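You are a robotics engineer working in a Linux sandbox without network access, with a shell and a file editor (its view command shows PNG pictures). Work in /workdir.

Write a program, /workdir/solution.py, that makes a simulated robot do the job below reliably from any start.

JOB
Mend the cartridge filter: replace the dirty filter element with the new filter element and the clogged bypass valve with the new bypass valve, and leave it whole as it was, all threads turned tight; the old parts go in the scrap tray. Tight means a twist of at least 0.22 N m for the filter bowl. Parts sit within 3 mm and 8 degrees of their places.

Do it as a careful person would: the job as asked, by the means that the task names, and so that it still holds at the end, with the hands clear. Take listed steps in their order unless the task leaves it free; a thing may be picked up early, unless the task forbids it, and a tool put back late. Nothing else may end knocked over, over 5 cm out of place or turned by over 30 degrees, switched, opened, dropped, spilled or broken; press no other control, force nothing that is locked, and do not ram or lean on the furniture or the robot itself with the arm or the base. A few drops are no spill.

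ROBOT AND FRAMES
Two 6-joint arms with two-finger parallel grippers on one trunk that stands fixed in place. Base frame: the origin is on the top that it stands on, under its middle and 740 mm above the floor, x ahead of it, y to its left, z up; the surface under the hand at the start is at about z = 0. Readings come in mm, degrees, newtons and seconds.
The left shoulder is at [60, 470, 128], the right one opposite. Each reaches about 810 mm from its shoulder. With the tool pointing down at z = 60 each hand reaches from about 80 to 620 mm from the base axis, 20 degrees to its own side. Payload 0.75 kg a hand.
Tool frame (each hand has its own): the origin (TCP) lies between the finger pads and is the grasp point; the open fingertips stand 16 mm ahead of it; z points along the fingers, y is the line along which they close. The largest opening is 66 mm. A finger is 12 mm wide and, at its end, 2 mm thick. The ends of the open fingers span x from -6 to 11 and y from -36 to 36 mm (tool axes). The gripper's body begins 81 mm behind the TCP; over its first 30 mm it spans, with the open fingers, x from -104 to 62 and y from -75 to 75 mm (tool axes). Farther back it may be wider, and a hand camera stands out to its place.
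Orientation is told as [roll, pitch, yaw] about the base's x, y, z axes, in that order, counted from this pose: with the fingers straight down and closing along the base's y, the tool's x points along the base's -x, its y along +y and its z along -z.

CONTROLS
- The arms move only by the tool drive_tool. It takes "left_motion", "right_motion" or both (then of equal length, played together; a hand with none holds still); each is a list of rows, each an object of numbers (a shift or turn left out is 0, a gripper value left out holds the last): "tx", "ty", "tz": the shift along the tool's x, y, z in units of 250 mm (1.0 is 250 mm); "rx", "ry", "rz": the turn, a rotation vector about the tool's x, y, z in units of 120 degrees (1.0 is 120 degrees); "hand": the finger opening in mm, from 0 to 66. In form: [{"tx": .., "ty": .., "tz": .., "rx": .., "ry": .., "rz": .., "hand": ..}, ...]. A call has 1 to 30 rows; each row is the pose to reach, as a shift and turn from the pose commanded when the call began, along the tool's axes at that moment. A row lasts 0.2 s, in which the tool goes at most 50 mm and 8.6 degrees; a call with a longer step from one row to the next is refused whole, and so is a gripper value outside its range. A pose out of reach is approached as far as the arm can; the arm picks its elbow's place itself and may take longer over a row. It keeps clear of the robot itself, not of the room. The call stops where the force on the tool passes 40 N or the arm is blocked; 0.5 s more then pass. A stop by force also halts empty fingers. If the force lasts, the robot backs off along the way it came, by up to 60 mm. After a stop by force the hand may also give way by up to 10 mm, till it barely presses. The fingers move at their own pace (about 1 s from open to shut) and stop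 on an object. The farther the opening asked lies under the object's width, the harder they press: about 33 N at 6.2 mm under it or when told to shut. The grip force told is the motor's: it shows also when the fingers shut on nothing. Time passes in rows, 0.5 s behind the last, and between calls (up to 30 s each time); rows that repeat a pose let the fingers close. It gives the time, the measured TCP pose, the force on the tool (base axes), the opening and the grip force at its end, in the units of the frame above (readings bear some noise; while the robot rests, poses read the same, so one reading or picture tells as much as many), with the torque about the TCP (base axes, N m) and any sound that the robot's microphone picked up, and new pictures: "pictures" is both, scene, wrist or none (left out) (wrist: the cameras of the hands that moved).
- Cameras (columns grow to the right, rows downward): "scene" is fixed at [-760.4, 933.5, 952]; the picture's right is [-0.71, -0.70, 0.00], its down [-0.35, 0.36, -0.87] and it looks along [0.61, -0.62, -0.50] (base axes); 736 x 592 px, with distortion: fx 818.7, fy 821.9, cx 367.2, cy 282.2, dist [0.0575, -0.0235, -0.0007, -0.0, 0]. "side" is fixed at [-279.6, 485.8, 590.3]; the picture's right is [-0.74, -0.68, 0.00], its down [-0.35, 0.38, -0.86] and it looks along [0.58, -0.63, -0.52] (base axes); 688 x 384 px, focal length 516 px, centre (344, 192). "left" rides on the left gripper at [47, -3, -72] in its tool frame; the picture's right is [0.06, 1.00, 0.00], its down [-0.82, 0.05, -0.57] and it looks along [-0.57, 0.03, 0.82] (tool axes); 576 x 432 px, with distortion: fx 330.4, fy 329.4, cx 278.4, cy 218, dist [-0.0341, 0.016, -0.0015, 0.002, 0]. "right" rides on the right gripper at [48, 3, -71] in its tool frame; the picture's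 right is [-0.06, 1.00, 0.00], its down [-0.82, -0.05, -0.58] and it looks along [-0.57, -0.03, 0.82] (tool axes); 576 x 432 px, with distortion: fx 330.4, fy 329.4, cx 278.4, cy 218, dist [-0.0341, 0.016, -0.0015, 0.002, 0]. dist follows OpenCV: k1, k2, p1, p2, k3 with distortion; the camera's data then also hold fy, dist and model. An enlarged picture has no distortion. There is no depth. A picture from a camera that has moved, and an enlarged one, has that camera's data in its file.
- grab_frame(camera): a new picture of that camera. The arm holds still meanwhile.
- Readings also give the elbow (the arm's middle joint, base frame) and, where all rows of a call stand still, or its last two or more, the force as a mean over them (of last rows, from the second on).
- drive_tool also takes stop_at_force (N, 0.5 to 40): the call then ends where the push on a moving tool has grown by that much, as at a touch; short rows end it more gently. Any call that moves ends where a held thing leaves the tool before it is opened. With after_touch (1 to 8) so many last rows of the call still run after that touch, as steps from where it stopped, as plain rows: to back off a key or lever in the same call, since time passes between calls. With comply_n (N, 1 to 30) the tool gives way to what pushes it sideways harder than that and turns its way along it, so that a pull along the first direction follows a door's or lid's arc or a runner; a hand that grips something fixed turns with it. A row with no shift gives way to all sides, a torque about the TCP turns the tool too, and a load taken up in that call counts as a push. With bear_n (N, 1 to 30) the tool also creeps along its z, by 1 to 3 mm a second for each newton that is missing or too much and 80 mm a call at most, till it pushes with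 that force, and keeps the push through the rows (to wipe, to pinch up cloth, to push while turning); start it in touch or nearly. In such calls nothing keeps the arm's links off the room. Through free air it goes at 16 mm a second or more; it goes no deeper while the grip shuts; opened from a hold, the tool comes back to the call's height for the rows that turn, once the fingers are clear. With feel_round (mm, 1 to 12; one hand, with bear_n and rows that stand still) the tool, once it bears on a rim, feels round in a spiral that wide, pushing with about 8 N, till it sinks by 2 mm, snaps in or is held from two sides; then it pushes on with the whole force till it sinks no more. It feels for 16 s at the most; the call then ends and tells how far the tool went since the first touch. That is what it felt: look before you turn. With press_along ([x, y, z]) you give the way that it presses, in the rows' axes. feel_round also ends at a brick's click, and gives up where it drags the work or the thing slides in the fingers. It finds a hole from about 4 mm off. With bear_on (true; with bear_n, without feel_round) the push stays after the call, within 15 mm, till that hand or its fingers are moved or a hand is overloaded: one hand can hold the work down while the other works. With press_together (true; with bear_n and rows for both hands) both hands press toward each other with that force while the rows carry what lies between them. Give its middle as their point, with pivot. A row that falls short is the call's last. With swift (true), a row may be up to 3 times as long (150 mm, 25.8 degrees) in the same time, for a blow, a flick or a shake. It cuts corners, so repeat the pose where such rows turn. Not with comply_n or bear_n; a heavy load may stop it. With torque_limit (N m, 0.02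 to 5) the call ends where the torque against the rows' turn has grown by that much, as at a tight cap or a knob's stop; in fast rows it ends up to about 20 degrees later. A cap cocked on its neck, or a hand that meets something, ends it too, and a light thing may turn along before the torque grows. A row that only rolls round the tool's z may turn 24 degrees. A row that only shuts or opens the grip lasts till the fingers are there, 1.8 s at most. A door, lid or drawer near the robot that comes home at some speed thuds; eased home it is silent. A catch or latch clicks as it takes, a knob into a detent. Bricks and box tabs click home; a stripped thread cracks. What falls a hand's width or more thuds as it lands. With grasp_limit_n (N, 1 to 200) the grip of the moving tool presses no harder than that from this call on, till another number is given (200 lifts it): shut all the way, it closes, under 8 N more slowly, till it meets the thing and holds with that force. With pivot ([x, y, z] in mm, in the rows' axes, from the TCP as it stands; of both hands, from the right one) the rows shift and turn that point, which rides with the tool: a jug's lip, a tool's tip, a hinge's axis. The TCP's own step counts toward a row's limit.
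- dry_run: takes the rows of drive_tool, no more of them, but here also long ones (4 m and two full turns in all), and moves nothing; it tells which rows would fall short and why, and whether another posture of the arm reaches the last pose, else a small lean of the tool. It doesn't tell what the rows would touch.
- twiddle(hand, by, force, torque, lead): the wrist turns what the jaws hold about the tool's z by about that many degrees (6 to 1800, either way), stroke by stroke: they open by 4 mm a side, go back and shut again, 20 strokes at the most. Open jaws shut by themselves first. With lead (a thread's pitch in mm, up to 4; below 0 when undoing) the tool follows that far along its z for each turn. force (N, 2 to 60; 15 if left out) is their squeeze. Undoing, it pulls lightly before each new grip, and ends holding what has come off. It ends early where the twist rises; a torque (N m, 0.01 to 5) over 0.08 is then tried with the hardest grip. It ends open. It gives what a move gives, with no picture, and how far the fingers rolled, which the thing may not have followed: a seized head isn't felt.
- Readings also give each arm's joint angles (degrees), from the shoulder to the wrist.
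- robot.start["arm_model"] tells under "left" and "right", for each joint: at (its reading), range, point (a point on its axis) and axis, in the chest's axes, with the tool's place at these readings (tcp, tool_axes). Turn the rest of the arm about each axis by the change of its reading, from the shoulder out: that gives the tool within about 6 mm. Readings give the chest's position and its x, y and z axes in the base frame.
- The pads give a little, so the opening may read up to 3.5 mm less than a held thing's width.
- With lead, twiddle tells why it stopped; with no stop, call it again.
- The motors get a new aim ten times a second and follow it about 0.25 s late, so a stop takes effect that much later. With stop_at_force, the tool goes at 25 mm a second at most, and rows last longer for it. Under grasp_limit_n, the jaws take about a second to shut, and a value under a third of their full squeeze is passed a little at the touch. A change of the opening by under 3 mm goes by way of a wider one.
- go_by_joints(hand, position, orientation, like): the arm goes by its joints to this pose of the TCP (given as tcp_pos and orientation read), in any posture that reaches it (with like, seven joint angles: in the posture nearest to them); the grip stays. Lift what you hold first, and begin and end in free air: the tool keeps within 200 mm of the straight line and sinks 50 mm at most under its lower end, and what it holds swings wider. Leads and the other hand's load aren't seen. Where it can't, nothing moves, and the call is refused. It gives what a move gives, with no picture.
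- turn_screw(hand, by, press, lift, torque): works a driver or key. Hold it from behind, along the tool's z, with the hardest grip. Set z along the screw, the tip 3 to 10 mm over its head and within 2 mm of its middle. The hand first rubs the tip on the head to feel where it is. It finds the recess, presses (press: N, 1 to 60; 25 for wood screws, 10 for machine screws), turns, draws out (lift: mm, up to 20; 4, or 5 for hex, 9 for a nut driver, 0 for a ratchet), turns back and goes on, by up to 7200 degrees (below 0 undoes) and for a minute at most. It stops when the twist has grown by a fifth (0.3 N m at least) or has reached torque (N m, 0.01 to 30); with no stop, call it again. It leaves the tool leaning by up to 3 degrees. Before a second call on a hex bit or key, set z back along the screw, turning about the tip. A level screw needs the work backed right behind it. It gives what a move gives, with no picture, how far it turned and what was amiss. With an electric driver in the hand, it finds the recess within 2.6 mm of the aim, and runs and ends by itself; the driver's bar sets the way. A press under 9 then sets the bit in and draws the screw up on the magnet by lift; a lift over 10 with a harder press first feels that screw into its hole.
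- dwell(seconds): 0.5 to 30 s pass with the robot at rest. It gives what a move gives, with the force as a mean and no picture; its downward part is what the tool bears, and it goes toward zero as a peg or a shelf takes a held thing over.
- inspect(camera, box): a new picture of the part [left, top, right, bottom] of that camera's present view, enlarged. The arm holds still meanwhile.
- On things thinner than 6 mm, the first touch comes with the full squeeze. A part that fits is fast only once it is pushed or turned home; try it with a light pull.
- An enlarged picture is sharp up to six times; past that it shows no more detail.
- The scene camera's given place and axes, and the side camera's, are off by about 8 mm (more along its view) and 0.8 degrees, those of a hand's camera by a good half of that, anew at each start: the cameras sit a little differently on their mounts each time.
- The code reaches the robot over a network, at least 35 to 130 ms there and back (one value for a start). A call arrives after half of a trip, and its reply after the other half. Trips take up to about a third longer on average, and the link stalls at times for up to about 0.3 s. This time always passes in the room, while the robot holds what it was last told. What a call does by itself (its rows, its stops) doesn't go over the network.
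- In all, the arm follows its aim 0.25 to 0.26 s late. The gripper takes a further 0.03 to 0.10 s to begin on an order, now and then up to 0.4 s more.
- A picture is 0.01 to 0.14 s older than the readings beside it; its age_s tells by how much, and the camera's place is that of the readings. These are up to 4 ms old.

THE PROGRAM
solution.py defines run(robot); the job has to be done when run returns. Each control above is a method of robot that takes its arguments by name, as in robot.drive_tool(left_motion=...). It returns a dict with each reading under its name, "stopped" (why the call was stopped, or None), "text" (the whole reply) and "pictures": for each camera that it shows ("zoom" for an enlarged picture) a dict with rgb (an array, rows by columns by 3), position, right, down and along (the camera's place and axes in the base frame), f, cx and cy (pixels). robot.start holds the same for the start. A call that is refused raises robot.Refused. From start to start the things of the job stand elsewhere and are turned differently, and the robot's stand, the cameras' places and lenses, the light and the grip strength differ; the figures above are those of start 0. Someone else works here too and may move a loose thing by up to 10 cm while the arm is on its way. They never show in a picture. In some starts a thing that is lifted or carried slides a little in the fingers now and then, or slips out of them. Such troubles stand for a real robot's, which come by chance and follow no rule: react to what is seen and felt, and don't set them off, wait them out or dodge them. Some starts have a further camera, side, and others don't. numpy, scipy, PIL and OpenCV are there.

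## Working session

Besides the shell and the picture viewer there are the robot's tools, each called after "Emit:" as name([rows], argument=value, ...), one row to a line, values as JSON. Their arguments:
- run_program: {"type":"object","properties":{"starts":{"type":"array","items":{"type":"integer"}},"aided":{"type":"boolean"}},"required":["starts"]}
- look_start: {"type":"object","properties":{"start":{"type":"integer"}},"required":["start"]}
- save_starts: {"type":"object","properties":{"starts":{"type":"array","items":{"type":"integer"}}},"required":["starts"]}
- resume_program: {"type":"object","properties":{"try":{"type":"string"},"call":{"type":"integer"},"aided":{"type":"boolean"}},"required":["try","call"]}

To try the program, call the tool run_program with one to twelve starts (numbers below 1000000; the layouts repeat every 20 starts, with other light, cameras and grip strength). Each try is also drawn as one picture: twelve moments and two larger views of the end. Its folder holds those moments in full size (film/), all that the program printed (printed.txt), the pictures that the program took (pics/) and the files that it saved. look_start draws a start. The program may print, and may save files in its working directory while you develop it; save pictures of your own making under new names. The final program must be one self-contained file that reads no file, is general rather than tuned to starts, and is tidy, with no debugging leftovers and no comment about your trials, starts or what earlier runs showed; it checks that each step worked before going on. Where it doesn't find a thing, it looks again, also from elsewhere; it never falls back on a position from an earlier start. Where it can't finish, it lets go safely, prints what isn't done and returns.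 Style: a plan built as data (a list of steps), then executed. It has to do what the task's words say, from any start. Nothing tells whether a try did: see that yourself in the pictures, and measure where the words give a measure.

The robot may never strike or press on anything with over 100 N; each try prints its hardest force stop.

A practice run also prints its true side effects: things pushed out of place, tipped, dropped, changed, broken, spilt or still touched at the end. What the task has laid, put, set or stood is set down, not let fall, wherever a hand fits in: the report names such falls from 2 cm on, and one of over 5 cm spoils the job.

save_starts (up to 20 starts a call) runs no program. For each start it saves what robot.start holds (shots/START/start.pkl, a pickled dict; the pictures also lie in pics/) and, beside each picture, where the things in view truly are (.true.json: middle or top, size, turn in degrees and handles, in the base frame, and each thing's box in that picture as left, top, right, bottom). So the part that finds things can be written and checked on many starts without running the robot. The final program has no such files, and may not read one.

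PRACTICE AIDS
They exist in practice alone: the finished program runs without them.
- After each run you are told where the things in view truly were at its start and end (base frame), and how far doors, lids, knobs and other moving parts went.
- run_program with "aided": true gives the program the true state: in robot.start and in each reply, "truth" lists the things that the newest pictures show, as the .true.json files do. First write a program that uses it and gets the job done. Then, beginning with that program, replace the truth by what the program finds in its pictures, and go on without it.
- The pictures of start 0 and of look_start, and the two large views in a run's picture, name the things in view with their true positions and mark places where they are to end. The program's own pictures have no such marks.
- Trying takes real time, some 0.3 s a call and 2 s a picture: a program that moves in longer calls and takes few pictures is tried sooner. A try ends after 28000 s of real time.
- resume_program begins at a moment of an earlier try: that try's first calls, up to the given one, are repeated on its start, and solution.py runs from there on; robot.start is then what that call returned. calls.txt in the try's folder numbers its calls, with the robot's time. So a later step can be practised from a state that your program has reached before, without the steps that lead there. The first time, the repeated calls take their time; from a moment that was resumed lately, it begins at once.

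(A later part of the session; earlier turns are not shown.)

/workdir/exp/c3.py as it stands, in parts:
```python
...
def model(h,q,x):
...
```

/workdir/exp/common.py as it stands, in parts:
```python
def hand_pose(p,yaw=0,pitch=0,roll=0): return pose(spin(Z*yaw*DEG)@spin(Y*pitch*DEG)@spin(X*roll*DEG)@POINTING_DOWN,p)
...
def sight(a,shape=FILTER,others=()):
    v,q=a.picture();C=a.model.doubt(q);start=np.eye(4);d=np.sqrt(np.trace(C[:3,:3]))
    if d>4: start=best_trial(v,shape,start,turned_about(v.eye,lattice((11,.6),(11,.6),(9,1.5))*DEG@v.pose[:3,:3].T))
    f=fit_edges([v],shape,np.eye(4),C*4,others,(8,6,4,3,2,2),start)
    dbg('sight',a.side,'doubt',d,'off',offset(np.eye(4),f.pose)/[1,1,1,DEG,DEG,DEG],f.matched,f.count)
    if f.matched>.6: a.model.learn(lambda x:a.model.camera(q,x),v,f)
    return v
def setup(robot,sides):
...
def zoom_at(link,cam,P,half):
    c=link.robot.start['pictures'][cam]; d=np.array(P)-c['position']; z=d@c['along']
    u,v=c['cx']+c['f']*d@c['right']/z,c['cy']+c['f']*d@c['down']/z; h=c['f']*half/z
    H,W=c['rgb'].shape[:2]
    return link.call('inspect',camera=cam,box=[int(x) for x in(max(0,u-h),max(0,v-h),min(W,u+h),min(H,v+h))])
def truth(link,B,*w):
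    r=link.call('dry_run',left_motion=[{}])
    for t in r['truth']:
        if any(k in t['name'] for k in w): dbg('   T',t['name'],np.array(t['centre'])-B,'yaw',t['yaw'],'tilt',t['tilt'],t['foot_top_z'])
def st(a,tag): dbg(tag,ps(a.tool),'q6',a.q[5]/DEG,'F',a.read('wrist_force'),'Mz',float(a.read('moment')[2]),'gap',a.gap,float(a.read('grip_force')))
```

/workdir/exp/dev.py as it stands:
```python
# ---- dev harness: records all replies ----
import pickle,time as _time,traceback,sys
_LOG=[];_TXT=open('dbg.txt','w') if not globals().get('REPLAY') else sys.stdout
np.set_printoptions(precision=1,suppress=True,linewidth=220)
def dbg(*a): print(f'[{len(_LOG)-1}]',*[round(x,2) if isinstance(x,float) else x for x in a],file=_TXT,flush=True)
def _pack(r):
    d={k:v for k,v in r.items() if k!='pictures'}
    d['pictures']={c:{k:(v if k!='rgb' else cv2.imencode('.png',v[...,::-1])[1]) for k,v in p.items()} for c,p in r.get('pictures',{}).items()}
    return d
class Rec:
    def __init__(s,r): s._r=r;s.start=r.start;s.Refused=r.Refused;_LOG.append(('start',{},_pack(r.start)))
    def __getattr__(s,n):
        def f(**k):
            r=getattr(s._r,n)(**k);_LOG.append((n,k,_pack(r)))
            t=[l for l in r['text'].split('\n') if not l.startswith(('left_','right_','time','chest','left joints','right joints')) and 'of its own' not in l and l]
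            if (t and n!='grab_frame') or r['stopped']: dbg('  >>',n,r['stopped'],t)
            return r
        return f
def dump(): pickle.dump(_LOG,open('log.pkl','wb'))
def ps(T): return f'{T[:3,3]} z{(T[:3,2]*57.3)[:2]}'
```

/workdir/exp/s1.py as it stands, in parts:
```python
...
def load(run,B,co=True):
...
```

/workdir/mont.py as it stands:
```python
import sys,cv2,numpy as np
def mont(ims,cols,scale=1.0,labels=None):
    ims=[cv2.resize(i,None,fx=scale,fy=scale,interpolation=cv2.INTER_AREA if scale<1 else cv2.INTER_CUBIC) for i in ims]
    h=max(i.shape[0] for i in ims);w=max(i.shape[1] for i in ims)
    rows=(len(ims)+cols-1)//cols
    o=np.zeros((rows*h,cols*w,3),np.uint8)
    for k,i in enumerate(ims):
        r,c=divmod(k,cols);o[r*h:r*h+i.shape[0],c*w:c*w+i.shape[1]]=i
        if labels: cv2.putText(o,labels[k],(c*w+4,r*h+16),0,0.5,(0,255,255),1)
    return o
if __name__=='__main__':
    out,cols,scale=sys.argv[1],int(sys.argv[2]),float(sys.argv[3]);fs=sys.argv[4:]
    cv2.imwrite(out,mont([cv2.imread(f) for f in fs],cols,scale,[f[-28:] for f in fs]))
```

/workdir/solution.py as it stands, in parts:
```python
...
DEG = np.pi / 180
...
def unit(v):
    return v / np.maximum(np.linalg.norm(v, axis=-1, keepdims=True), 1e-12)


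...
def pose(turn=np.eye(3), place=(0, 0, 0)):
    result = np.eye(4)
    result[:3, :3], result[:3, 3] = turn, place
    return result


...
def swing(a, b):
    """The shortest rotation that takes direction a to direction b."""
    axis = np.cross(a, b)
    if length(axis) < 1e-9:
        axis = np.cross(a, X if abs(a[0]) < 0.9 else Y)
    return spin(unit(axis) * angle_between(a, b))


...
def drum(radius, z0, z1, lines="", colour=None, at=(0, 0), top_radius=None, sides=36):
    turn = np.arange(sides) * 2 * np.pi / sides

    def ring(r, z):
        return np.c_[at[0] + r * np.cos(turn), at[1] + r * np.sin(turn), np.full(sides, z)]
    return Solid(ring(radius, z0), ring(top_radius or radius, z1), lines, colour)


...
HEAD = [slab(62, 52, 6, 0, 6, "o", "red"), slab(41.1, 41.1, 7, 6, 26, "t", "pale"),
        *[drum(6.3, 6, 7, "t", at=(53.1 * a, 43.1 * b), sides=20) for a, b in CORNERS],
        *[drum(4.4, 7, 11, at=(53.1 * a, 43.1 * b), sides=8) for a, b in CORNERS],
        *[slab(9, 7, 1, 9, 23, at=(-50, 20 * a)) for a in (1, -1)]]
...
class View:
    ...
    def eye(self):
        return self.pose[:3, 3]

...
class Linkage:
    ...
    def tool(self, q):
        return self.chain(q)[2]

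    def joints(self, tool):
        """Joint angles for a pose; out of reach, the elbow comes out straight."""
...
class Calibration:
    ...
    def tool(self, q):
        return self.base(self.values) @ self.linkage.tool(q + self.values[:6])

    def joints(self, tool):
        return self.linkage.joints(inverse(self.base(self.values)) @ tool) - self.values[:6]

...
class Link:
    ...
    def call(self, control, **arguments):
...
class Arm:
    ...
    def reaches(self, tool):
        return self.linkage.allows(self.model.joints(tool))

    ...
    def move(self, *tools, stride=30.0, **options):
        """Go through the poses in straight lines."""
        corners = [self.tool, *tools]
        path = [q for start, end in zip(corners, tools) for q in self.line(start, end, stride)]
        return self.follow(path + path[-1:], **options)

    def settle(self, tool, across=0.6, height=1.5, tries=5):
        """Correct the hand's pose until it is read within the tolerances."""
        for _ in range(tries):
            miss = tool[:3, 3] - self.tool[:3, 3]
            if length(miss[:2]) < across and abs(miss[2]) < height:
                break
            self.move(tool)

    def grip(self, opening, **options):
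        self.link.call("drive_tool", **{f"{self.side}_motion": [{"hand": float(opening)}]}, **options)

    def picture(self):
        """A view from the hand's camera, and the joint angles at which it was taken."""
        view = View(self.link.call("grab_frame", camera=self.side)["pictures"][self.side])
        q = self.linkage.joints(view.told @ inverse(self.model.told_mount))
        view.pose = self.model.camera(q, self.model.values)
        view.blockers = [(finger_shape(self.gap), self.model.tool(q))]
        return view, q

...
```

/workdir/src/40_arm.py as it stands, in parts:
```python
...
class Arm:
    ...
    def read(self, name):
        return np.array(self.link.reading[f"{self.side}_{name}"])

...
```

View /workdir/v/m.png

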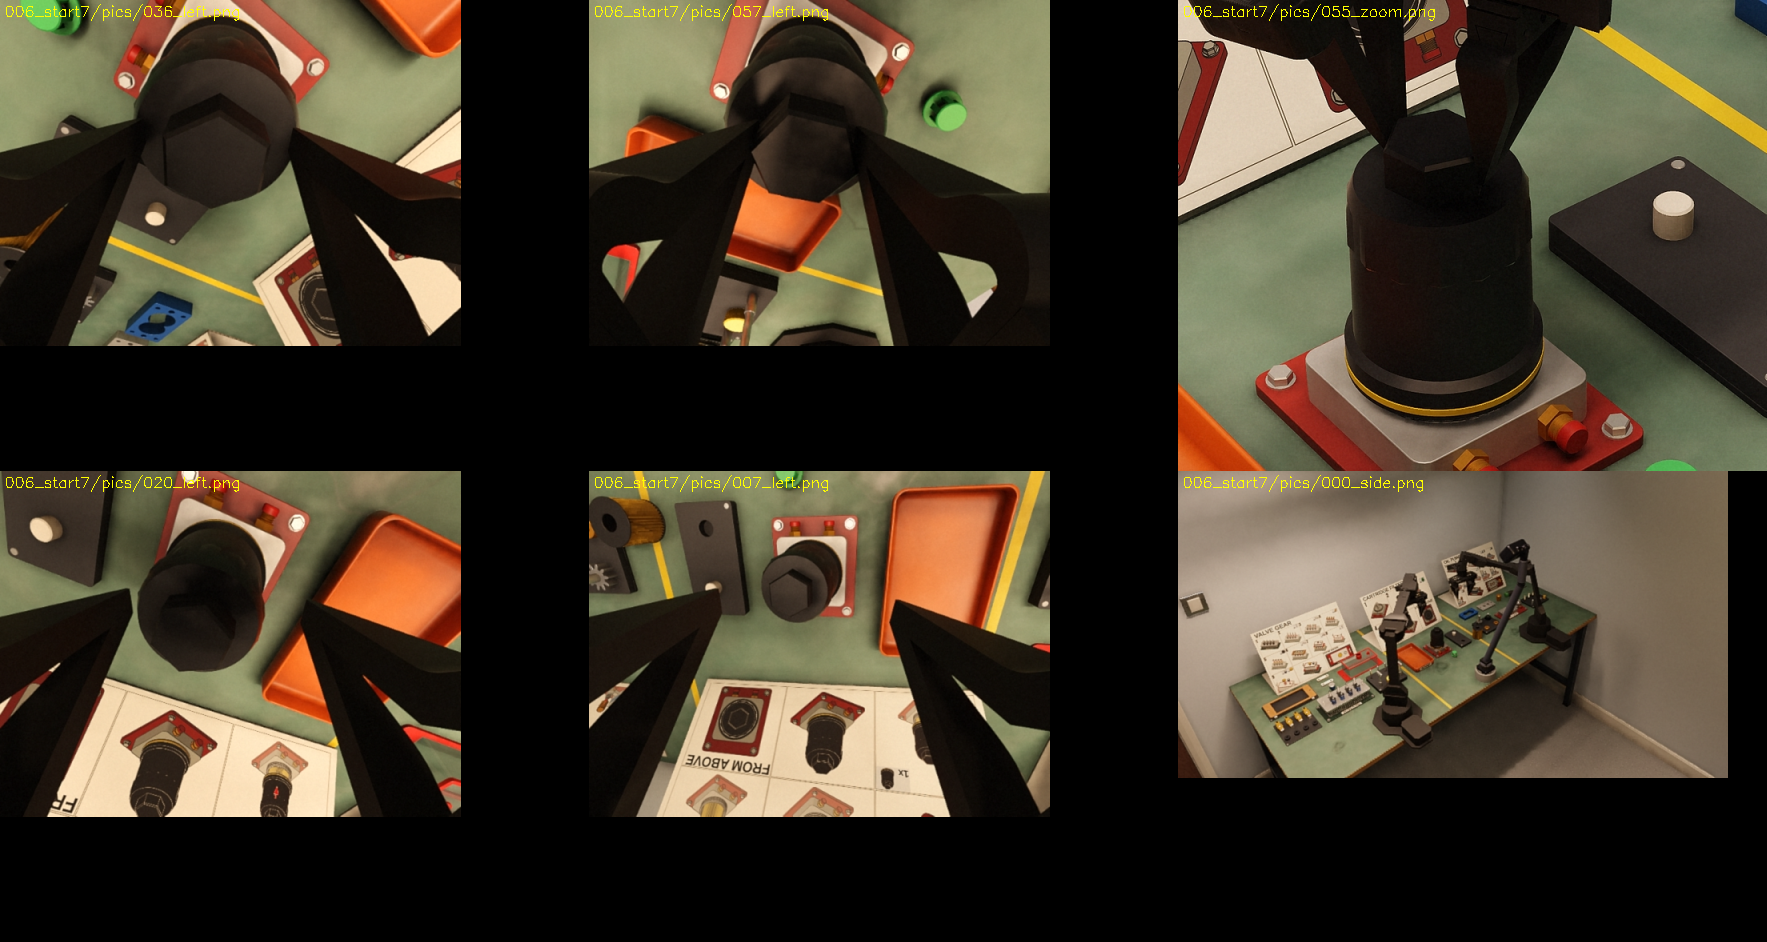

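```bash
cd /workdir && sed -i "s/and 'of its own' not in l and l\]/and 'of its own' not in l and 'stops so far' not in l and 'every row is in reach' not in l and l]/" exp/dev.py && cat >> exp/common.py <<'EOF'
def roll(a,deg,rise=0.0,step=22,**o):
    n=int(np.ceil(abs(deg)/step))
    rows=[{'rz':deg*k/n/120,'tz':-rise*k/n/250} for k in range(1,n+1)]
    return a.link.call('drive_tool',**{a.side+'_motion':rows},**o)['stopped']
def at_roll(a,p,q6,period=60,phase=0):
    best=min((hand_pose(p,phase+period*k) for k in range(-180//period,180//period)),key=lambda t:abs(a.model.joints(t)[5]-q6*DEG))
    return best
def here(a,p):
    t=a.tool;return pose(swing(t[:3,2],-Z)@t[:3,:3],p)
def look(a,cam,target,yaw):
    cam=np.array(cam,float);R=hand_pose([0,0,0],yaw)[:3,:3]
    R=swing(R@unit(np.array([-.33,0,1])),unit(np.array(target)-cam))@R;t=pose(R,cam-R@[47,0,-72])
    if not a.reaches(t): dbg('unreach',cam);return None
    a.move(t);return sight(a,HEAD,[([drum(36,26,40),drum(28,26,120)],np.eye(4))])
EOF
cat > exp/e4.py <<'EOF'
def run(robot):
    robot=Rec(robot);views=[]
    try:
        link,arms,B=setup(robot,['left']);a=arms['left']
        for z in(170,140,132):
            t=at_roll(a,[0,0,z],130);a.move(t,hand=56);st(a,'down');a.settle(t);st(a,'settled')
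        for i in range(4):
            a.grip(0);st(a,'grip')
            roll(a,-240,1.7);st(a,'rolled');truth(link,B,'bowl')
            z=a.tool[2,3]
            a.move(here(a,[0,0,z+4]),stride=2);st(a,'pull');truth(link,B,'bowl')
            if i==3: break
            a.move(here(a,[0,0,z]),stride=2)
            a.grip(56);roll(a,240);t=at_roll(a,[0,0,132+1.7*(i+1)],130);a.move(t);a.settle(t);st(a,'back');truth(link,B,'bowl')
        for z in (150,170,190,210,240):
            a.move(here(a,[0,0,z]),stride=5);st(a,'up');truth(link,B,'bowl','dirty','clog')
        a.picture();zoom_at(link,'scene',B+Z*80,90)
        a.move(hand_pose([-130,110,240],0));st(a,'over');truth(link,B,'bowl');a.picture()
        a.move(hand_pose([-130,110,125],0));st(a,'over');truth(link,B,'bowl')
        for z in(115,110,106,103,100):
            a.move(hand_pose([-130,110,z],0),stride=3);st(a,f'down {z}');truth(link,B,'bowl')
        a.grip(56);a.move(hand_pose([-130,110,180],0));truth(link,B,'bowl')
        zoom_at(link,'scene',B+Z*60,70)
        for cam,yaw in(((-120,0,240),0),((-20,130,240),-70),((-50,0,250),0),((-30,-80,250),70),((-90,60,210),-20)):
            views.append(look(a,cam,Z*50,yaw))
    except Exception: dbg(traceback.format_exc())
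    finally:
        dump();pickle.dump([v.__dict__|{'blockers':[]} for v in views if v],open('views.pkl','wb'))
EOF
cat > mk.sh <<'EOF'
#!/bin/bash
cat src/[1-4]*.py exp/dev.py exp/common.py "$@" > solution.py
EOF
chmod +x mk.sh; ./mk.sh exp/e4.py
```

```text
(no output)
```

Emit:
run_program(starts=[7], aided=true)

```text
start 7: the program ran to its end; ended at 133 s after 115 calls; force stops 0; side effects: none; picture: runs/007_start7/film.png
truly, at the start (base frame, mm): new filter element middle [253.0, -192.0, 31.0], turned -157.0 degrees; new bypass valve middle [209.0, 13.0, 15.0], turned -53.0 degrees; filter bowl middle [315.0, 38.0, 78.0], turned -90.0 degrees; scrap tray top [325.0, 183.0, 4.0], turned -90.0 degrees; tall wing nut middle [254.0, 316.0, 62.0], turned -90.0 degrees; pushrod middle [326.0, 311.0, 39.0], turned -90.0 degrees; scrap tray middle [325.0, 183.0, 15.0], turned -90.0 degrees; pushrod middle [326.0, 351.0, 39.0], turned -90.0 degrees; oil filler cap middle [254.0, 371.0, 30.0], turned -90.0 degrees; pushrod middle [326.0, 391.0, 39.0], turned -90.0 degrees; tall wing nut middle [254.0, 426.0, 62.0], turned -90.0 degrees; long-shafted drive gear middle [322.0, -271.0, 39.0], turned -90.0 degrees; bronze bush middle [258.0, -271.0, 15.0], turned -90.0 degrees; pushrod middle [326.0, 431.0, 39.0], turned -90.0 degrees; cartridge filter leaflet middle [585.0, 63.0, 133.0], turned -87.0 degrees; clear rocker cover middle [450.0, 418.0, 43.0], turned -90.0 degrees
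truly, at the end (base frame, mm): new filter element middle [253.0, -192.0, 31.0], turned -157.0 degrees; new bypass valve middle [209.0, 13.0, 15.0], turned -53.0 degrees; filter bowl middle [315.0, 38.0, 85.0], turned 142.0 degrees; scrap tray top [325.0, 183.0, 4.0], turned -90.0 degrees; scrap tray middle [325.0, 183.0, 15.0], turned -90.0 degrees; tall wing nut middle [254.0, 316.0, 62.0], turned -90.0 degrees; pushrod middle [326.0, 311.0, 39.0], turned -90.0 degrees; bronze bush middle [258.0, -343.0, 15.0], turned -90.0 degrees; black idler gear middle [322.0, -343.0, 31.0], turned -90.0 degrees; bronze bush middle [258.0, -271.0, 15.0], turned -90.0 degrees; long-shafted drive gear middle [322.0, -271.0, 39.0], turned -90.0 degrees; cartridge filter leaflet middle [585.0, 63.0, 133.0], turned -87.0 degrees; pushrod middle [326.0, 351.0, 39.0], turned -90.0 degrees; oil filler cap middle [254.0, 371.0, 30.0], turned -90.0 degrees; pump cover middle [440.0, -447.0, 6.0], turned -90.0 degrees; pushrod middle [326.0, 391.0, 39.0], turned -90.0 degrees
```

```bash
cd /workdir && d=$(ls -d runs/* | tail -1); tail -n +15 $d/dbg.txt | cut -c1-200; ls $d/pics | grep png | tail -12
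```

```text
[16] [-0.   0.1 -0.3 -1.4 -0.3  2.3  0.5  4.2  0.8  0.1 -0.1 -0.1  1.   1.8 -3.4  0.7  0.3 -0.3]
[18] down [  0.2  -0.7 170. ] z[-0.   0.1] q6 118.2 F [-4.2  6.  -0.9] Mz -0.06 gap 55.9 0.1
[22] settled [  0.3   0.1 168.8] z[-0.1  0.2] q6 118.24 F [ 0.3 -0.8  1.4] Mz 0.02 gap 55.9 0.0
[23] down [  0.4   0.1 141.2] z[-0.2  0. ] q6 117.69 F [ 4.3 -6.6  2.3] Mz -0.01 gap 55.9 0.1
[23] settled [  0.4   0.1 141.2] z[-0.2  0. ] q6 117.69 F [ 4.3 -6.6  2.3] Mz -0.01 gap 55.9 0.1
[24] down [  0.3   0.2 134.4] z[-0.  -0.1] q6 118.44 F [ 2.9 -4.3  1.5] Mz 0.02 gap 55.9 0.0
[29] settled [ -0.3   0.7 132. ] z[-0.3  0.1] q6 118.09 F [ 0.8 -1.   0.3] Mz -0.02 gap 55.9 0.0
[30] grip [ -0.3  -0.1 130.4] z[-0.2  0. ] q6 118.01 F [ 0.8 -1.8  0.5] Mz -0.02 gap 39.1 21.1
[31] rolled [  0.1   0.4 131.8] z[-0.1 -0.1] q6 -120.95 F [ 3.7 -4.4  3.1] Mz -0.06 gap 39.1 20.7
[32]    T filter bowl [ 0.  0. 80.] yaw 149.0 tilt 0 [28.0, 131.0]
[33] pull [  0.1   0.3 131.9] z[-0.2  0.1] q6 -121.74 F [ -4.5   6.2 -11.1] Mz -0.06 gap 39.1 20.8
[34]    T filter bowl [ 0.  0. 80.] yaw 150.0 tilt 0 [28.0, 131.0]
[38] back [ -0.5  -0.1 133.4] z[-0.2 -0.1] q6 118.32 F [ 5.1 -9.1  0.5] Mz 0.01 gap 56.1 0.1
[39]    T filter bowl [ 0.  0. 80.] yaw 150.0 tilt 0 [28.0, 131.0]
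[40] grip [  0.    0.3 133.4] z[-0.2 -0.1] q6 118.5 F [  6.3 -10.    1.2] Mz 0.0 gap 39.1 20.6
[41] rolled [  0.2   0.2 135.1] z[-0.3 -0.3] q6 -120.5 F [ 3.1 -5.  -1.8] Mz -0.02 gap 39.1 20.7
[42]    T filter bowl [ 0.  0. 81.] yaw 29.0 tilt 0 [30.0, 133.0]
[43] pull [  0.2   0.1 135.4] z[-0.2  0.2] q6 -121.45 F [ -3.1   4.1 -13.7] Mz -0.04 gap 39.1 21.0
[44]    T filter bowl [ 0.  0. 81.] yaw 30.0 tilt 0 [30.0, 133.0]
[53] back [  0.1   2.  133.1] z[-0.2  0.2] q6 117.79 F [ 5.9 -9.4  2.5] Mz 0.02 gap 56.4 0.8
[54]    T filter bowl [ 0.  0. 81.] yaw 30.0 tilt 0 [30.0, 133.0]
[55] grip [ -1.8   0.2 133. ] z[-0.   0.1] q6 117.88 F [  6.3 -10.3  -0.1] Mz 0.02 gap 39.1 20.9
[56] rolled [  0.8   1.6 134.3] z[0.4 0.1] q6 -121.24 F [ 3.7 -6.5 -0.7] Mz -0.05 gap 39.1 21.2
[57]    T filter bowl [ 0.  0. 83.] yaw -95.0 tilt 0 [31.0, 135.0]
[58] pull [  0.9   1.5 134.7] z[-0.2  0.4] q6 -121.78 F [-2.   5.3 -3.5] Mz -0.07 gap 39.1 20.8
[59]    T filter bowl [ 0.  0. 83.] yaw -95.0 tilt 0 [31.0, 135.0]
[68] back [ -1.1  -0.2 135.4] z[-0.4 -0.1] q6 118.05 F [ 1.5 -2.8 -3. ] Mz 0.0 gap 55.9 0.0
[69]    T filter bowl [ 0.  0. 83.] yaw -94.0 tilt 0 [31.0, 135.0]
[70] grip [ -1.2   0.2 136.7] z[-0.3 -0.2] q6 118.05 F [ 2.8 -5.   0.6] Mz 0.01 gap 39.1 20.4
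[71] rolled [  0.6   0.8 138.3] z[-0.2 -0.1] q6 -121.19 F [ 1.2 -0.6  0.6] Mz -0.1 gap 39.1 20.4
[72]    T filter bowl [ 0.  0. 85.] yaw 145.0 tilt 0 [33.0, 136.0]
[73] pull [  0.5   0.8 138.5] z[-0.2  0.2] q6 -121.69 F [-2.6  5.1 -8.4] Mz -0.08 gap 39.1 21.0
[74]    T filter bowl [ 0.  0. 85.] yaw 145.0 tilt 0 [33.0, 136.0]
[75] up [  0.9   1.1 139.8] z[-0.3  0.6] q6 -121.96 F [  0.3   0.6 -28.7] Mz 0.03 gap 39.1 20.4
[76]    T filter bowl [ 0.  0. 85.] yaw 145.0 tilt 0 [33.0, 136.0]
[77]   >> drive_tool stopped in row 6 (left hand): the held thing left the tool; the commanded pose is now the measured one ['stopped in row 6 (left hand): the held thing left the tool; the commanded 
[77] up [ -2.5  -2.2 171.7] z[ 0.4 -0.4] q6 -122.38 F [ 1.  -2.9  2.8] Mz 0.01 gap 0.0 16.8
[78]    T filter bowl [ 0.  0. 85.] yaw 142.0 tilt 0 [33.0, 136.0]
[79] up [  0.8  -0.3 186. ] z[0.  0.1] q6 -121.84 F [-4.5  8.  -3.7] Mz -0.04 gap 0.0 16.4
[80]    T filter bowl [ 0.  0. 85.] yaw 142.0 tilt 0 [33.0, 136.0]
[81] up [  0.8   0.4 209.8] z[ 0.2 -0.1] q6 -122.28 F [-4.6  8.1 -4. ] Mz -0.01 gap 0.0 16.8
[82]    T filter bowl [ 0.  0. 85.] yaw 142.0 tilt 0 [33.0, 136.0]
[83] up [ -0.1   0.3 239.8] z[-0.2  0.1] q6 -122.26 F [-5.2  8.7 -5.5] Mz 0.01 gap 0.0 17.1
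[84]    T filter bowl [ 0.  0. 85.] yaw 142.0 tilt 0 [33.0, 136.0]
[87] over [-127.3  111.6  240.2] z[ 0.2 -0. ] q6 -70.33 F [ 1.7 -6.5  2.6] Mz 0.02 gap 0.0 16.4
[88]    T filter bowl [ 0.  0. 85.] yaw 142.0 tilt 0 [33.0, 136.0]
[90] over [-134.2  110.   125. ] z[-0.1  0.1] q6 -72.31 F [0.  0.  2.4] Mz -0.02 gap 0.0 16.3
[91]    T filter bowl [ 0.  0. 85.] yaw 142.0 tilt 0 [33.0, 136.0]
[92] down 115 [-129.3  111.   115.3] z[-0.   0.2] q6 -71.18 F [ 0.2 -0.8  2.5] Mz 0.06 gap 0.0 16.7
[93]    T filter bowl [ 0.  0. 85.] yaw 142.0 tilt 0 [33.0, 136.0]
[94] down 110 [-130.7  110.2  108.9] z[-0.  0.] q6 -71.42 F [-0.5 -0.3  2. ] Mz -0.03 gap 0.0 16.5
[95]    T filter bowl [ 0.  0. 85.] yaw 142.0 tilt 0 [33.0, 136.0]
[96] down 106 [-129.2  109.3  105.8] z[ 0.1 -0.1] q6 -71.22 F [-0.4 -1.6  2.6] Mz -0.02 gap 0.0 16.8
[97]    T filter bowl [ 0.  0. 85.] yaw 142.0 tilt 0 [33.0, 136.0]
[98] down 103 [-129.5  110.1  102.8] z[ 0.1 -0.2] q6 -71.6 F [ 0.6 -0.2  1.6] Mz -0.02 gap 0.0 16.4
[99]    T filter bowl [ 0.  0. 85.] yaw 142.0 tilt 0 [33.0, 136.0]
[100] down 100 [-130.7  110.   100.6] z[-0.3 -0.1] q6 -71.06 F [ 0.  -0.3  3.2] Mz -0.02 gap 0.0 16.8
[101]    T filter bowl [ 0.  0. 85.] yaw 142.0 tilt 0 [33.0, 136.0]
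[104]    T filter bowl [ 0.  0. 85.] yaw 142.0 tilt 0 [33.0, 136.0]
[107] sight left doubt 0.67 off [-0.  -0.3  0.5 -0.  -0.  -0.1] 0.82 233
[109] sight left doubt 0.73 off [-0.1  0.   0.7 -0.  -0.1  0. ] 0.94 247
[111] sight left doubt 0.62 off [ 0.2 -0.  -0.5 -0.   0.  -0. ] 0.86 204
[113] sight left doubt 0.7 off [ 0.5 -0.2  0.2  0.  -0.1 -0. ] 0.85 248
[115] sight left doubt 0.65 off [-0.2 -0.2  0.3  0.1  0.   0. ] 0.94 225
015_left.png
017_left.png
020_left.png
102_left.png
103_zoom.png
106_left.png
124_zoom.png
126_left.png
129_left.png
132_left.png
134_left.png
137_left.png
```

```bash
cd /workdir && python3 - <<'EOF'
s=open('exp/e4.py').read()
s=s.replace("""        for i in range(4):
            a.grip(0);st(a,'grip')
            roll(a,-240,1.7);st(a,'rolled');truth(link,B,'bowl')
            z=a.tool[2,3]
            a.move(here(a,[0,0,z+4]),stride=2);st(a,'pull');truth(link,B,'bowl')
            if i==3: break
            a.move(here(a,[0,0,z]),stride=2)
            a.grip(56);roll(a,240);t=at_roll(a,[0,0,132+1.7*(i+1)],130);a.move(t);a.settle(t);st(a,'back');truth(link,B,'bowl')
""","""        tot=0
        for i in range(12):
            a.grip(0);d=240 if i<4 else 60;tot+=d
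            roll(a,-d,d/144);st(a,f'rolled {tot}')
            if i>=4:
                z=a.tool[2,3]
                a.move(here(a,[0,0,z+7]),stride=2);st(a,'pull');truth(link,B,'bowl')
                if a.tool[2,3]>z+3.5: break
                a.move(here(a,[0,0,z]),stride=2)
            a.grip(56);roll(a,d);t=at_roll(a,[0,0,133+tot/144],130);a.move(t);st(a,'back')
""").replace(";st(a,'down');a.settle",";a.settle")
open('exp/e4.py','w').write(s)
EOF
./mk.sh exp/e4.py
```

```text
(no output)
```

Emit:
run_program(starts=[7], aided=true)

```text
start 7: the program ran to its end; ended at 142 s after 111 calls; force stops 0; side effects: none; picture: runs/008_start7/film.png
truly, at the start (base frame, mm): new filter element middle [253.0, -192.0, 31.0], turned -157.0 degrees; new bypass valve middle [209.0, 13.0, 15.0], turned -53.0 degrees; filter bowl middle [315.0, 38.0, 78.0], turned -90.0 degrees; scrap tray top [325.0, 183.0, 4.0], turned -90.0 degrees; tall wing nut middle [254.0, 316.0, 62.0], turned -90.0 degrees; pushrod middle [326.0, 311.0, 39.0], turned -90.0 degrees; scrap tray middle [325.0, 183.0, 15.0], turned -90.0 degrees; pushrod middle [326.0, 351.0, 39.0], turned -90.0 degrees; oil filler cap middle [254.0, 371.0, 30.0], turned -90.0 degrees; pushrod middle [326.0, 391.0, 39.0], turned -90.0 degrees; tall wing nut middle [254.0, 426.0, 62.0], turned -90.0 degrees; long-shafted drive gear middle [322.0, -271.0, 39.0], turned -90.0 degrees; bronze bush middle [258.0, -271.0, 15.0], turned -90.0 degrees; pushrod middle [326.0, 431.0, 39.0], turned -90.0 degrees; cartridge filter leaflet middle [585.0, 63.0, 133.0], turned -87.0 degrees; clear rocker cover middle [450.0, 418.0, 43.0], turned -90.0 degrees
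truly, at the end (base frame, mm): new filter element middle [253.0, -192.0, 31.0], turned -157.0 degrees; new bypass valve middle [209.0, 13.0, 15.0], turned -53.0 degrees; filter bowl middle [185.0, 149.0, 52.0], turned 55.0 degrees; dirty filter element middle [315.0, 38.0, 57.0], turned -90.0 degrees; clogged bypass valve middle [315.0, 38.0, 92.0], turned -90.0 degrees; scrap tray top [325.0, 183.0, 4.0], turned -90.0 degrees; scrap tray middle [325.0, 183.0, 15.0], turned -90.0 degrees; tall wing nut middle [254.0, 316.0, 62.0], turned -90.0 degrees; pushrod middle [326.0, 311.0, 39.0], turned -90.0 degrees; bronze bush middle [258.0, -343.0, 15.0], turned -90.0 degrees; black idler gear middle [322.0, -343.0, 31.0], turned -90.0 degrees; bronze bush middle [258.0, -271.0, 15.0], turned -90.0 degrees; long-shafted drive gear middle [322.0, -271.0, 39.0], turned -90.0 degrees; cartridge filter leaflet middle [585.0, 63.0, 133.0], turned -87.0 degrees; pushrod middle [326.0, 351.0, 39.0], turned -90.0 degrees; oil filler cap middle [254.0, 371.0, 30.0], turned -90.0 degrees
```

```bash
cd /workdir && d=$(ls -d runs/* | tail -1); tail -n +16 $d/dbg.txt | cut -c1-200; ls $d/pics | grep png | tail -9
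```

```text
[18] settled [  0.1  -0.2 170.9] z[ 0.3 -0.3] q6 117.9 F [-4.1  5.9 -2.8] Mz 0.0 gap 55.9 0.1
[21] settled [  0.5   0.1 140.8] z[-0.  -0.1] q6 118.39 F [-1.1  2.6 -2.4] Mz 0.02 gap 55.9 0.1
[22] settled [  0.3   0.1 133. ] z[-0.1  0.2] q6 117.68 F [ 0.3 -0.9  3.1] Mz 0.01 gap 55.9 0.1
[24] rolled 240 [ -0.3  -0.6 132.5] z[0.  0.3] q6 -121.86 F [-3.1  4.5 -1.8] Mz -0.1 gap 39.1 20.6
[27] back [ -3.5  -2.2 136.1] z[-0.2 -0.3] q6 118.88 F [ 0.9 -1.4 -2.9] Mz 0.02 gap 56.1 0.1
[29] rolled 480 [  1.7   2.4 138.9] z[-0.   0.1] q6 -120.1 F [ 0.3  3.7 -1.5] Mz -0.1 gap 34.0 20.6
[32] back [  1.6   3.4 132.8] z[-0.2  0.5] q6 118.07 F [-0.5 -0.2  3.2] Mz -0.05 gap 56.1 0.2
[34] rolled 720 [ -0.8  -1.1 134.4] z[-0.1  0. ] q6 -121.31 F [ 3.8 -7.7 -2.1] Mz -0.06 gap 34.3 21.0
[37] back [ -8.   -6.2 138.6] z[-0.4 -0.6] q6 118.96 F [ 1.4 -2.6 -1.9] Mz -0.02 gap 56.1 0.1
[39] rolled 960 [ -0.7  -1.7 140. ] z[-0.4 -0.6] q6 -119.95 F [-2.1  6.6 -7. ] Mz -0.07 gap 34.0 21.0
[42] back [  1.    3.3 140.5] z[-0.2  0.7] q6 118.4 F [-0.7 -0.8  0.9] Mz 0.0 gap 56.1 0.1
[44] rolled 1020 [  0.1  -0.4 139. ] z[0.2 0.1] q6 58.59 F [ 4.6 -9.9  6.2] Mz -0.08 gap 37.5 20.9
[45] pull [  1.8   1.7 140.1] z[-0.5  0.6] q6 58.46 F [  0.2   1.1 -21.4] Mz 0.01 gap 35.4 21.2
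[46]    T filter bowl [ 0.  0. 84.] yaw 111.0 tilt 0 [33.0, 136.0]
[50] back [ -1.   -1.6 145.4] z[ 0.1 -0.6] q6 118.64 F [-3.4  4.7 -0.5] Mz 0.07 gap 56.1 0.0
[52] rolled 1080 [  0.3  -0.6 146.2] z[ 0.2 -0.3] q6 59.35 F [-3.8  7.1  2.8] Mz -0.07 gap 35.6 21.4
[53] pull [  0.3  -0.5 146.5] z[-0.1  0.2] q6 59.36 F [-2.4  5.1 -9.5] Mz -0.09 gap 35.4 21.2
[54]    T filter bowl [ 0.  0. 85.] yaw 171.0 tilt 0 [33.0, 137.0]
[58] back [ -0.6  -1.2 145.2] z[-0.  -0.5] q6 118.51 F [0.3 0.  1.7] Mz 0.01 gap 56.4 0.0
[60] rolled 1140 [ -0.1  -0.7 143.7] z[-0.1 -0.6] q6 59.73 F [ 1.8 -3.7  7.7] Mz -0.07 gap 35.4 20.8
[61] pull [  0.   -0.9 143.9] z[-0.4  0.6] q6 59.0 F [ -4.6   6.9 -11.7] Mz -0.05 gap 35.4 20.4
[62]    T filter bowl [ 0.  0. 85.] yaw -128.0 tilt 0 [33.0, 137.0]
[66] back [ -0.6  -0.3 145.4] z[-0.  -0.6] q6 118.18 F [0.6 0.  3.4] Mz -0.01 gap 56.4 0.0
[68] rolled 1200 [ -0.5  -1.4 145.2] z[ 0.3 -0.5] q6 58.52 F [-2.3  5.2  0.3] Mz -0.04 gap 35.6 20.8
[69] pull [  0.5  -1.6 153. ] z[-0.  -0.2] q6 58.4 F [-5.2  8.  -3.1] Mz 0.0 gap 35.6 20.8
[70]    T filter bowl [ 0. -1. 93.] yaw -68.0 tilt 1 [41.0, 145.0]
[71] up [  0.3   0.3 149.9] z[0.1 0.4] q6 58.21 F [ 3.8 -6.1  1.1] Mz 0.02 gap 35.6 21.0
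[72]    T filter bowl [ 0.  2. 90.] yaw -68.0 tilt 1 [38.0, 143.0]
[73] up [ -0.9   0.5 166.6] z[-0.5  0.4] q6 58.37 F [ 0.7 -1.2 -3.6] Mz -0.01 gap 35.4 21.6
[74]    T filter bowl [ -2.   2. 107.] yaw -68.0 tilt 1 [54.0, 160.0]
[75] up [  0.9  -0.3 194.9] z[ 0.5 -0.6] q6 58.11 F [-5.4  7.7 -4.9] Mz -0.02 gap 35.4 21.0
[76]    T filter bowl [  1.   0. 135.] yaw -67.0 tilt 1 [83.0, 188.0]
[77] up [ -0.7   0.8 209.1] z[ 0.1 -0.2] q6 57.91 F [-4.7  8.7 -5.3] Mz 0.0 gap 35.4 21.3
[78]    T filter bowl [ -1.   2. 149.] yaw -67.0 tilt 1 [97.0, 202.0]
[79] up [ -0.7   0.5 240. ] z[-0.2  0.2] q6 58.09 F [-6.   9.6 -5.4] Mz 0.0 gap 35.4 21.3
[80]    T filter bowl [ -2.   2. 180.] yaw -67.0 tilt 1 [128.0, 233.0]
[83] over [-130.5  111.1  238.6] z[0.3 0.3] q6 -71.38 F [ 2.9 -6.4  1.3] Mz -0.01 gap 35.4 20.8
[84]    T filter bowl [-132.  110.  179.] yaw 53.0 tilt 1 [127.0, 232.0]
[86] over [-129.7  110.5  124.7] z[-0.1 -0.3] q6 -71.39 F [ 0.1 -0.1  1.4] Mz -0.03 gap 35.4 21.0
[87]    T filter bowl [-131.  108.   65.] yaw 53.0 tilt 1 [13.0, 117.0]
[88] down 115 [-129.9  109.   114.7] z[0.1 0.1] q6 -71.37 F [-0.3 -0.5  0.9] Mz 0.01 gap 35.4 21.3
[89]    T filter bowl [-131.  107.   55.] yaw 53.0 tilt 0 [3.0, 107.0]
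[90] down 110 [-129.9  110.1  111.6] z[0.1 0. ] q6 -71.2 F [ 1.1 -2.4  6.2] Mz -0.01 gap 35.4 21.1
[91]    T filter bowl [-131.  108.   52.] yaw 53.0 tilt 0 [0.0, 104.0]
[92] down 106 [-129.5  109.8  111.3] z[ 0.  -0.2] q6 -71.2 F [-1.   4.4 17.8] Mz -0.08 gap 35.4 20.7
[93]    T filter bowl [-131.  108.   52.] yaw 53.0 tilt 0 [0.0, 104.0]
[94] down 103 [-129.3  106.   109.2] z[ 0.4 -1.4] q6 -70.78 F [-0.2  3.1 28. ] Mz -0.11 gap 34.7 21.7
[95]    T filter bowl [-130.  104.   52.] yaw 56.0 tilt 0 [0.0, 104.0]
[96] down 100 [-129.1  106.   106.7] z[ 0.7 -1.7] q6 -70.86 F [-2.5  2.5 28.6] Mz -0.23 gap 34.5 21.5
[97]    T filter bowl [-131.  104.   52.] yaw 56.0 tilt 0 [0.0, 104.0]
[100]    T filter bowl [-130.  111.   52.] yaw 55.0 tilt 0 [0.0, 104.0]
[103] sight left doubt 0.68 off [ 0.1 -0.3  0.4 -0.  -0.  -0.1] 0.99 227
[105] sight left doubt 0.73 off [-0.6  0.   0.1  0.  -0.   0. ] 0.98 244
[107] sight left doubt 0.61 off [-0.1 -0.  -0.4 -0.   0.  -0. ] 1.0 209
[109] sight left doubt 0.7 off [ 0.4 -0.3  0.2 -0.  -0.1 -0. ] 0.89 245
[111] sight left doubt 0.64 off [-0.2 -0.2  0.4  0.   0.   0. ] 0.97 213
098_left.png
099_zoom.png
103_left.png
120_zoom.png
122_left.png
125_left.png
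127_left.png
130_left.png
132_left.png
```

```bash
cd /workdir && rm -f v/*; d=runs/008_start7/pics; python3 mont.py v/m.png 3 0.9 $d/098_left.png $d/122_left.png $d/120_zoom.png $d/125_left.png $d/127_left.png $d/099_zoom.png
```

```text
(no output)
```

View /workdir/v/m.png

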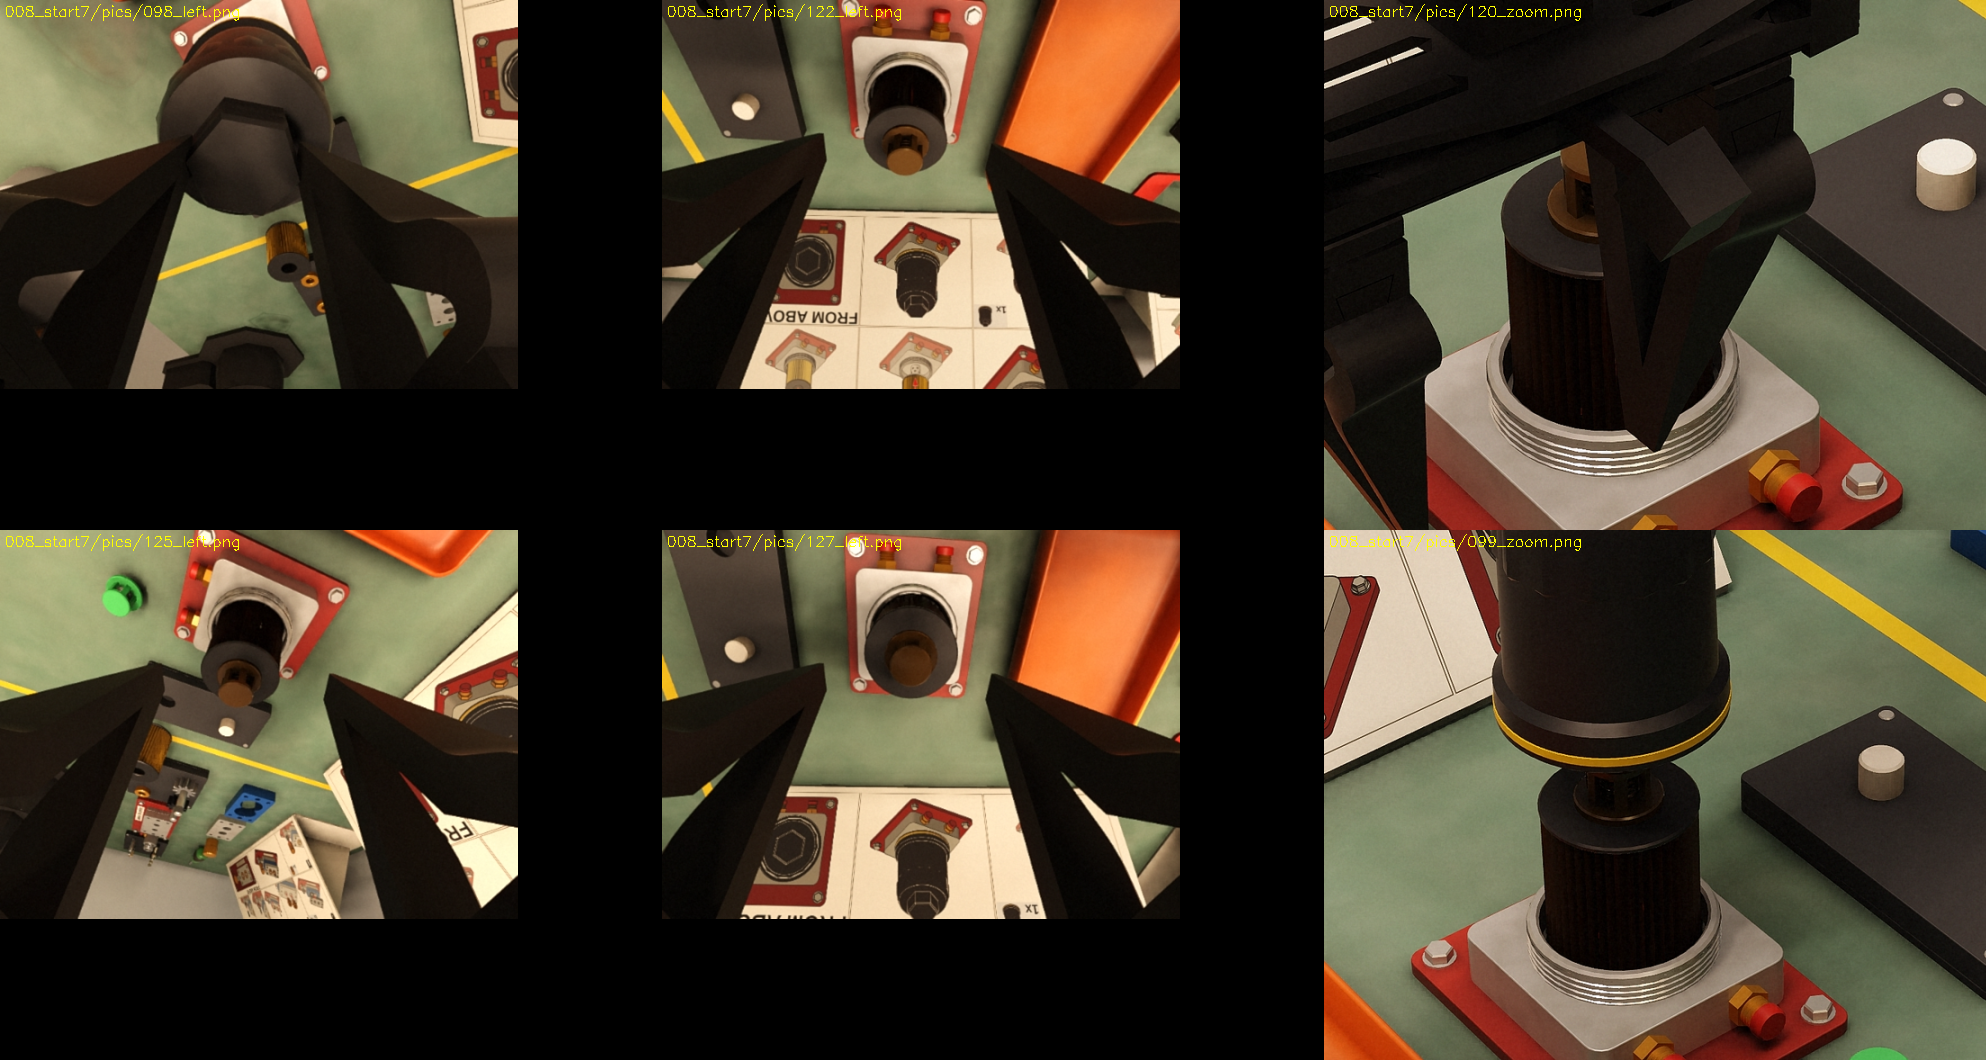

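```bash
cd /workdir && cat > exp/lg.py <<'EOF'
import pickle,sys,numpy as np
np.set_printoptions(precision=1,suppress=True,linewidth=220)
L=pickle.load(open(sys.argv[1]+'/log.pkl','rb'));s=sys.argv[2]
for i in range(int(sys.argv[3]),min(len(L),int(sys.argv[4]))):
    n,k,r=L[i]
    if n in('dry_run','inspect','grab_frame'): continue
    m=k.get(s+'_motion',[{}]);l=m[-1]
    print(i,n[:5],len(m),np.array([l.get(a,0)*250 for a in('tx','ty','tz')]+[l.get(a,0)*120 for a in('rx','ry','rz')]),m[0].get('hand',''),'t',r['time'],r[s+'_tcp_pos'],r[s+'_joint angles'],r[s+'_wrist_force'],r[s+'_finger_gap'])
EOF
python3 exp/lg.py runs/008_start7 left 21 45
```

```text
21 drive 2 [ 1.1 -2.4 -4.8 -0.1 -0.5  0.4]  t 36.2 [318.6, 38.7, 139.8] [59.5, 30.8, 0.0, 62.2, -1.2, 87.3, -118.4] [-1.1, 2.6, -2.4] 55.9
22 drive 2 [-3.4 -1.1 19.6  1.3 -0.3 -0.3] 56.0 t 37.1 [318.4, 38.7, 132.0] [59.6, 31.0, 0.0, 63.3, -1.4, 86.3, -117.8] [0.3, -0.9, 3.1] 55.9
23 drive 1 [0 0 0 0 0 0] 0.0 t 38.8 [318.3, 38.5, 130.2] [59.7, 31.1, 0.0, 63.6, -1.6, 85.8, -117.5] [4.1, -4.9, 9.7] 39.1
24 drive 11 [   0.     0.    -1.7    0.     0.  -240. ]  t 41.6 [317.8, 38.0, 131.5] [59.7, 31.2, 0.0, 63.2, -1.5, 86.3, 121.8] [-3.1, 4.5, -1.8] 39.1
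25 drive 1 [0 0 0 0 0 0] 56.0 t 42.5 [317.1, 38.5, 130.3] [59.8, 31.1, 0.0, 63.5, -1.5, 86.3, 122.3] [0.1, -0.8, 4.1] 55.4
26 drive 11 [  0.   0.  -0.   0.   0. 240.]  t 45.3 [320.6, 40.9, 130.4] [59.4, 31.2, 0.0, 63.4, -1.6, 86.3, -116.9] [2.9, -3.9, 3.7] 56.1
27 drive 2 [ -1.6   5.2 -19.2  -2.6   0.7   1.6]  t 46.2 [314.7, 36.4, 135.0] [60.0, 30.7, 0.0, 63.2, -1.0, 86.3, -118.9] [0.9, -1.4, -2.9] 56.1
28 drive 1 [0 0 0 0 0 0] 0.0 t 47.4 [315.1, 38.1, 136.1] [59.9, 30.6, 0.0, 63.3, -1.2, 86.7, -118.9] [-2.0, 3.6, -1.5] 34.0
29 drive 11 [   0.     0.    -1.7    0.     0.  -240. ]  t 50.2 [319.8, 41.0, 137.9] [59.3, 30.6, 0.0, 62.9, -1.3, 86.9, 120.1] [0.3, 3.7, -1.5] 34.0
30 drive 1 [0 0 0 0 0 0] 56.0 t 51.2 [313.9, 35.4, 138.4] [60.2, 30.6, 0.0, 62.9, -1.1, 86.5, 120.9] [1.0, -1.2, -2.3] 56.1
31 drive 11 [  0.   0.  -0.   0.   0. 240.]  t 54.0 [314.3, 33.2, 141.0] [60.1, 30.5, 0.0, 62.5, -1.0, 86.3, -118.9] [3.0, -5.2, 0.1] 56.1
32 drive 2 [  4.  -12.   21.3   3.5  -1.1  -1.9]  t 55.0 [319.7, 42.0, 131.8] [59.3, 30.8, 0.0, 63.8, -1.5, 86.4, -118.1] [-0.5, -0.2, 3.2] 56.1
33 drive 1 [0 0 0 0 0 0] 0.0 t 56.1 [319.3, 38.2, 131.7] [59.6, 31.0, 0.0, 63.5, -1.5, 85.8, -117.8] [3.7, -7.2, 2.5] 34.3
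34 drive 11 [   0.     0.    -1.7    0.     0.  -240. ]  t 58.9 [317.3, 37.5, 133.4] [59.8, 31.0, 0.0, 63.0, -1.2, 86.4, 121.3] [3.8, -7.7, -2.1] 34.3
35 drive 1 [0 0 0 0 0 0] 56.0 t 60.0 [314.3, 39.8, 133.8] [59.9, 30.9, 0.0, 63.2, -1.3, 87.2, 121.7] [-0.2, -2.4, 6.1] 55.7
36 drive 11 [  0.   0.  -0.   0.   0. 240.]  t 62.8 [324.6, 45.7, 133.8] [58.9, 30.9, 0.0, 63.2, -2.1, 87.2, -117.0] [2.4, -2.4, 4.1] 56.4
37 drive 2 [ -7.8  11.7 -19.6  -3.6   0.7   2.3]  t 63.7 [310.2, 32.3, 137.5] [60.5, 30.9, 0.0, 62.4, -0.7, 86.8, -119.0] [1.4, -2.6, -1.9] 56.1
38 drive 1 [0 0 0 0 0 0] 0.0 t 64.9 [319.6, 38.4, 137.2] [59.4, 30.9, 0.0, 62.5, -1.0, 86.9, -118.7] [3.1, 0.3, -0.2] 34.3
39 drive 11 [   0.     0.    -1.7    0.     0.  -240. ]  t 67.6 [317.4, 36.9, 138.9] [59.5, 30.8, 0.0, 62.4, -0.6, 87.0, 119.9] [-2.1, 6.6, -7.0] 34.0
40 drive 1 [0 0 0 0 0 0] 56.0 t 68.8 [312.4, 32.6, 140.7] [60.3, 30.8, 0.0, 62.1, -0.6, 87.0, 120.5] [0.4, 0.2, -1.8] 56.1
41 drive 11 [  0.   0.  -0.   0.   0. 240.]  t 71.5 [313.1, 31.9, 141.5] [60.2, 30.7, 0.0, 62.0, -0.6, 86.6, -118.9] [6.0, -9.3, 0.9] 56.1
42 drive 2 [  5.5 -13.2  17.7   3.7  -0.7  -2.1]  t 72.5 [319.1, 41.9, 139.5] [59.4, 30.8, 0.0, 62.3, -1.5, 88.0, -118.5] [-0.7, -0.8, 0.9] 56.1
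43 drive 1 [0 0 0 0 0 0] 0.0 t 73.7 [318.0, 38.1, 137.6] [59.8, 30.8, 0.0, 62.6, -1.6, 87.0, -117.8] [5.9, -12.3, 5.4] 37.5
44 drive 3 [  0.    0.   -0.4   0.    0.  -60. ]  t 74.8 [318.2, 38.2, 138.0] [59.7, 30.8, 0.0, 62.5, -1.6, 87.1, -58.6] [4.6, -9.9, 6.2] 37.5
```

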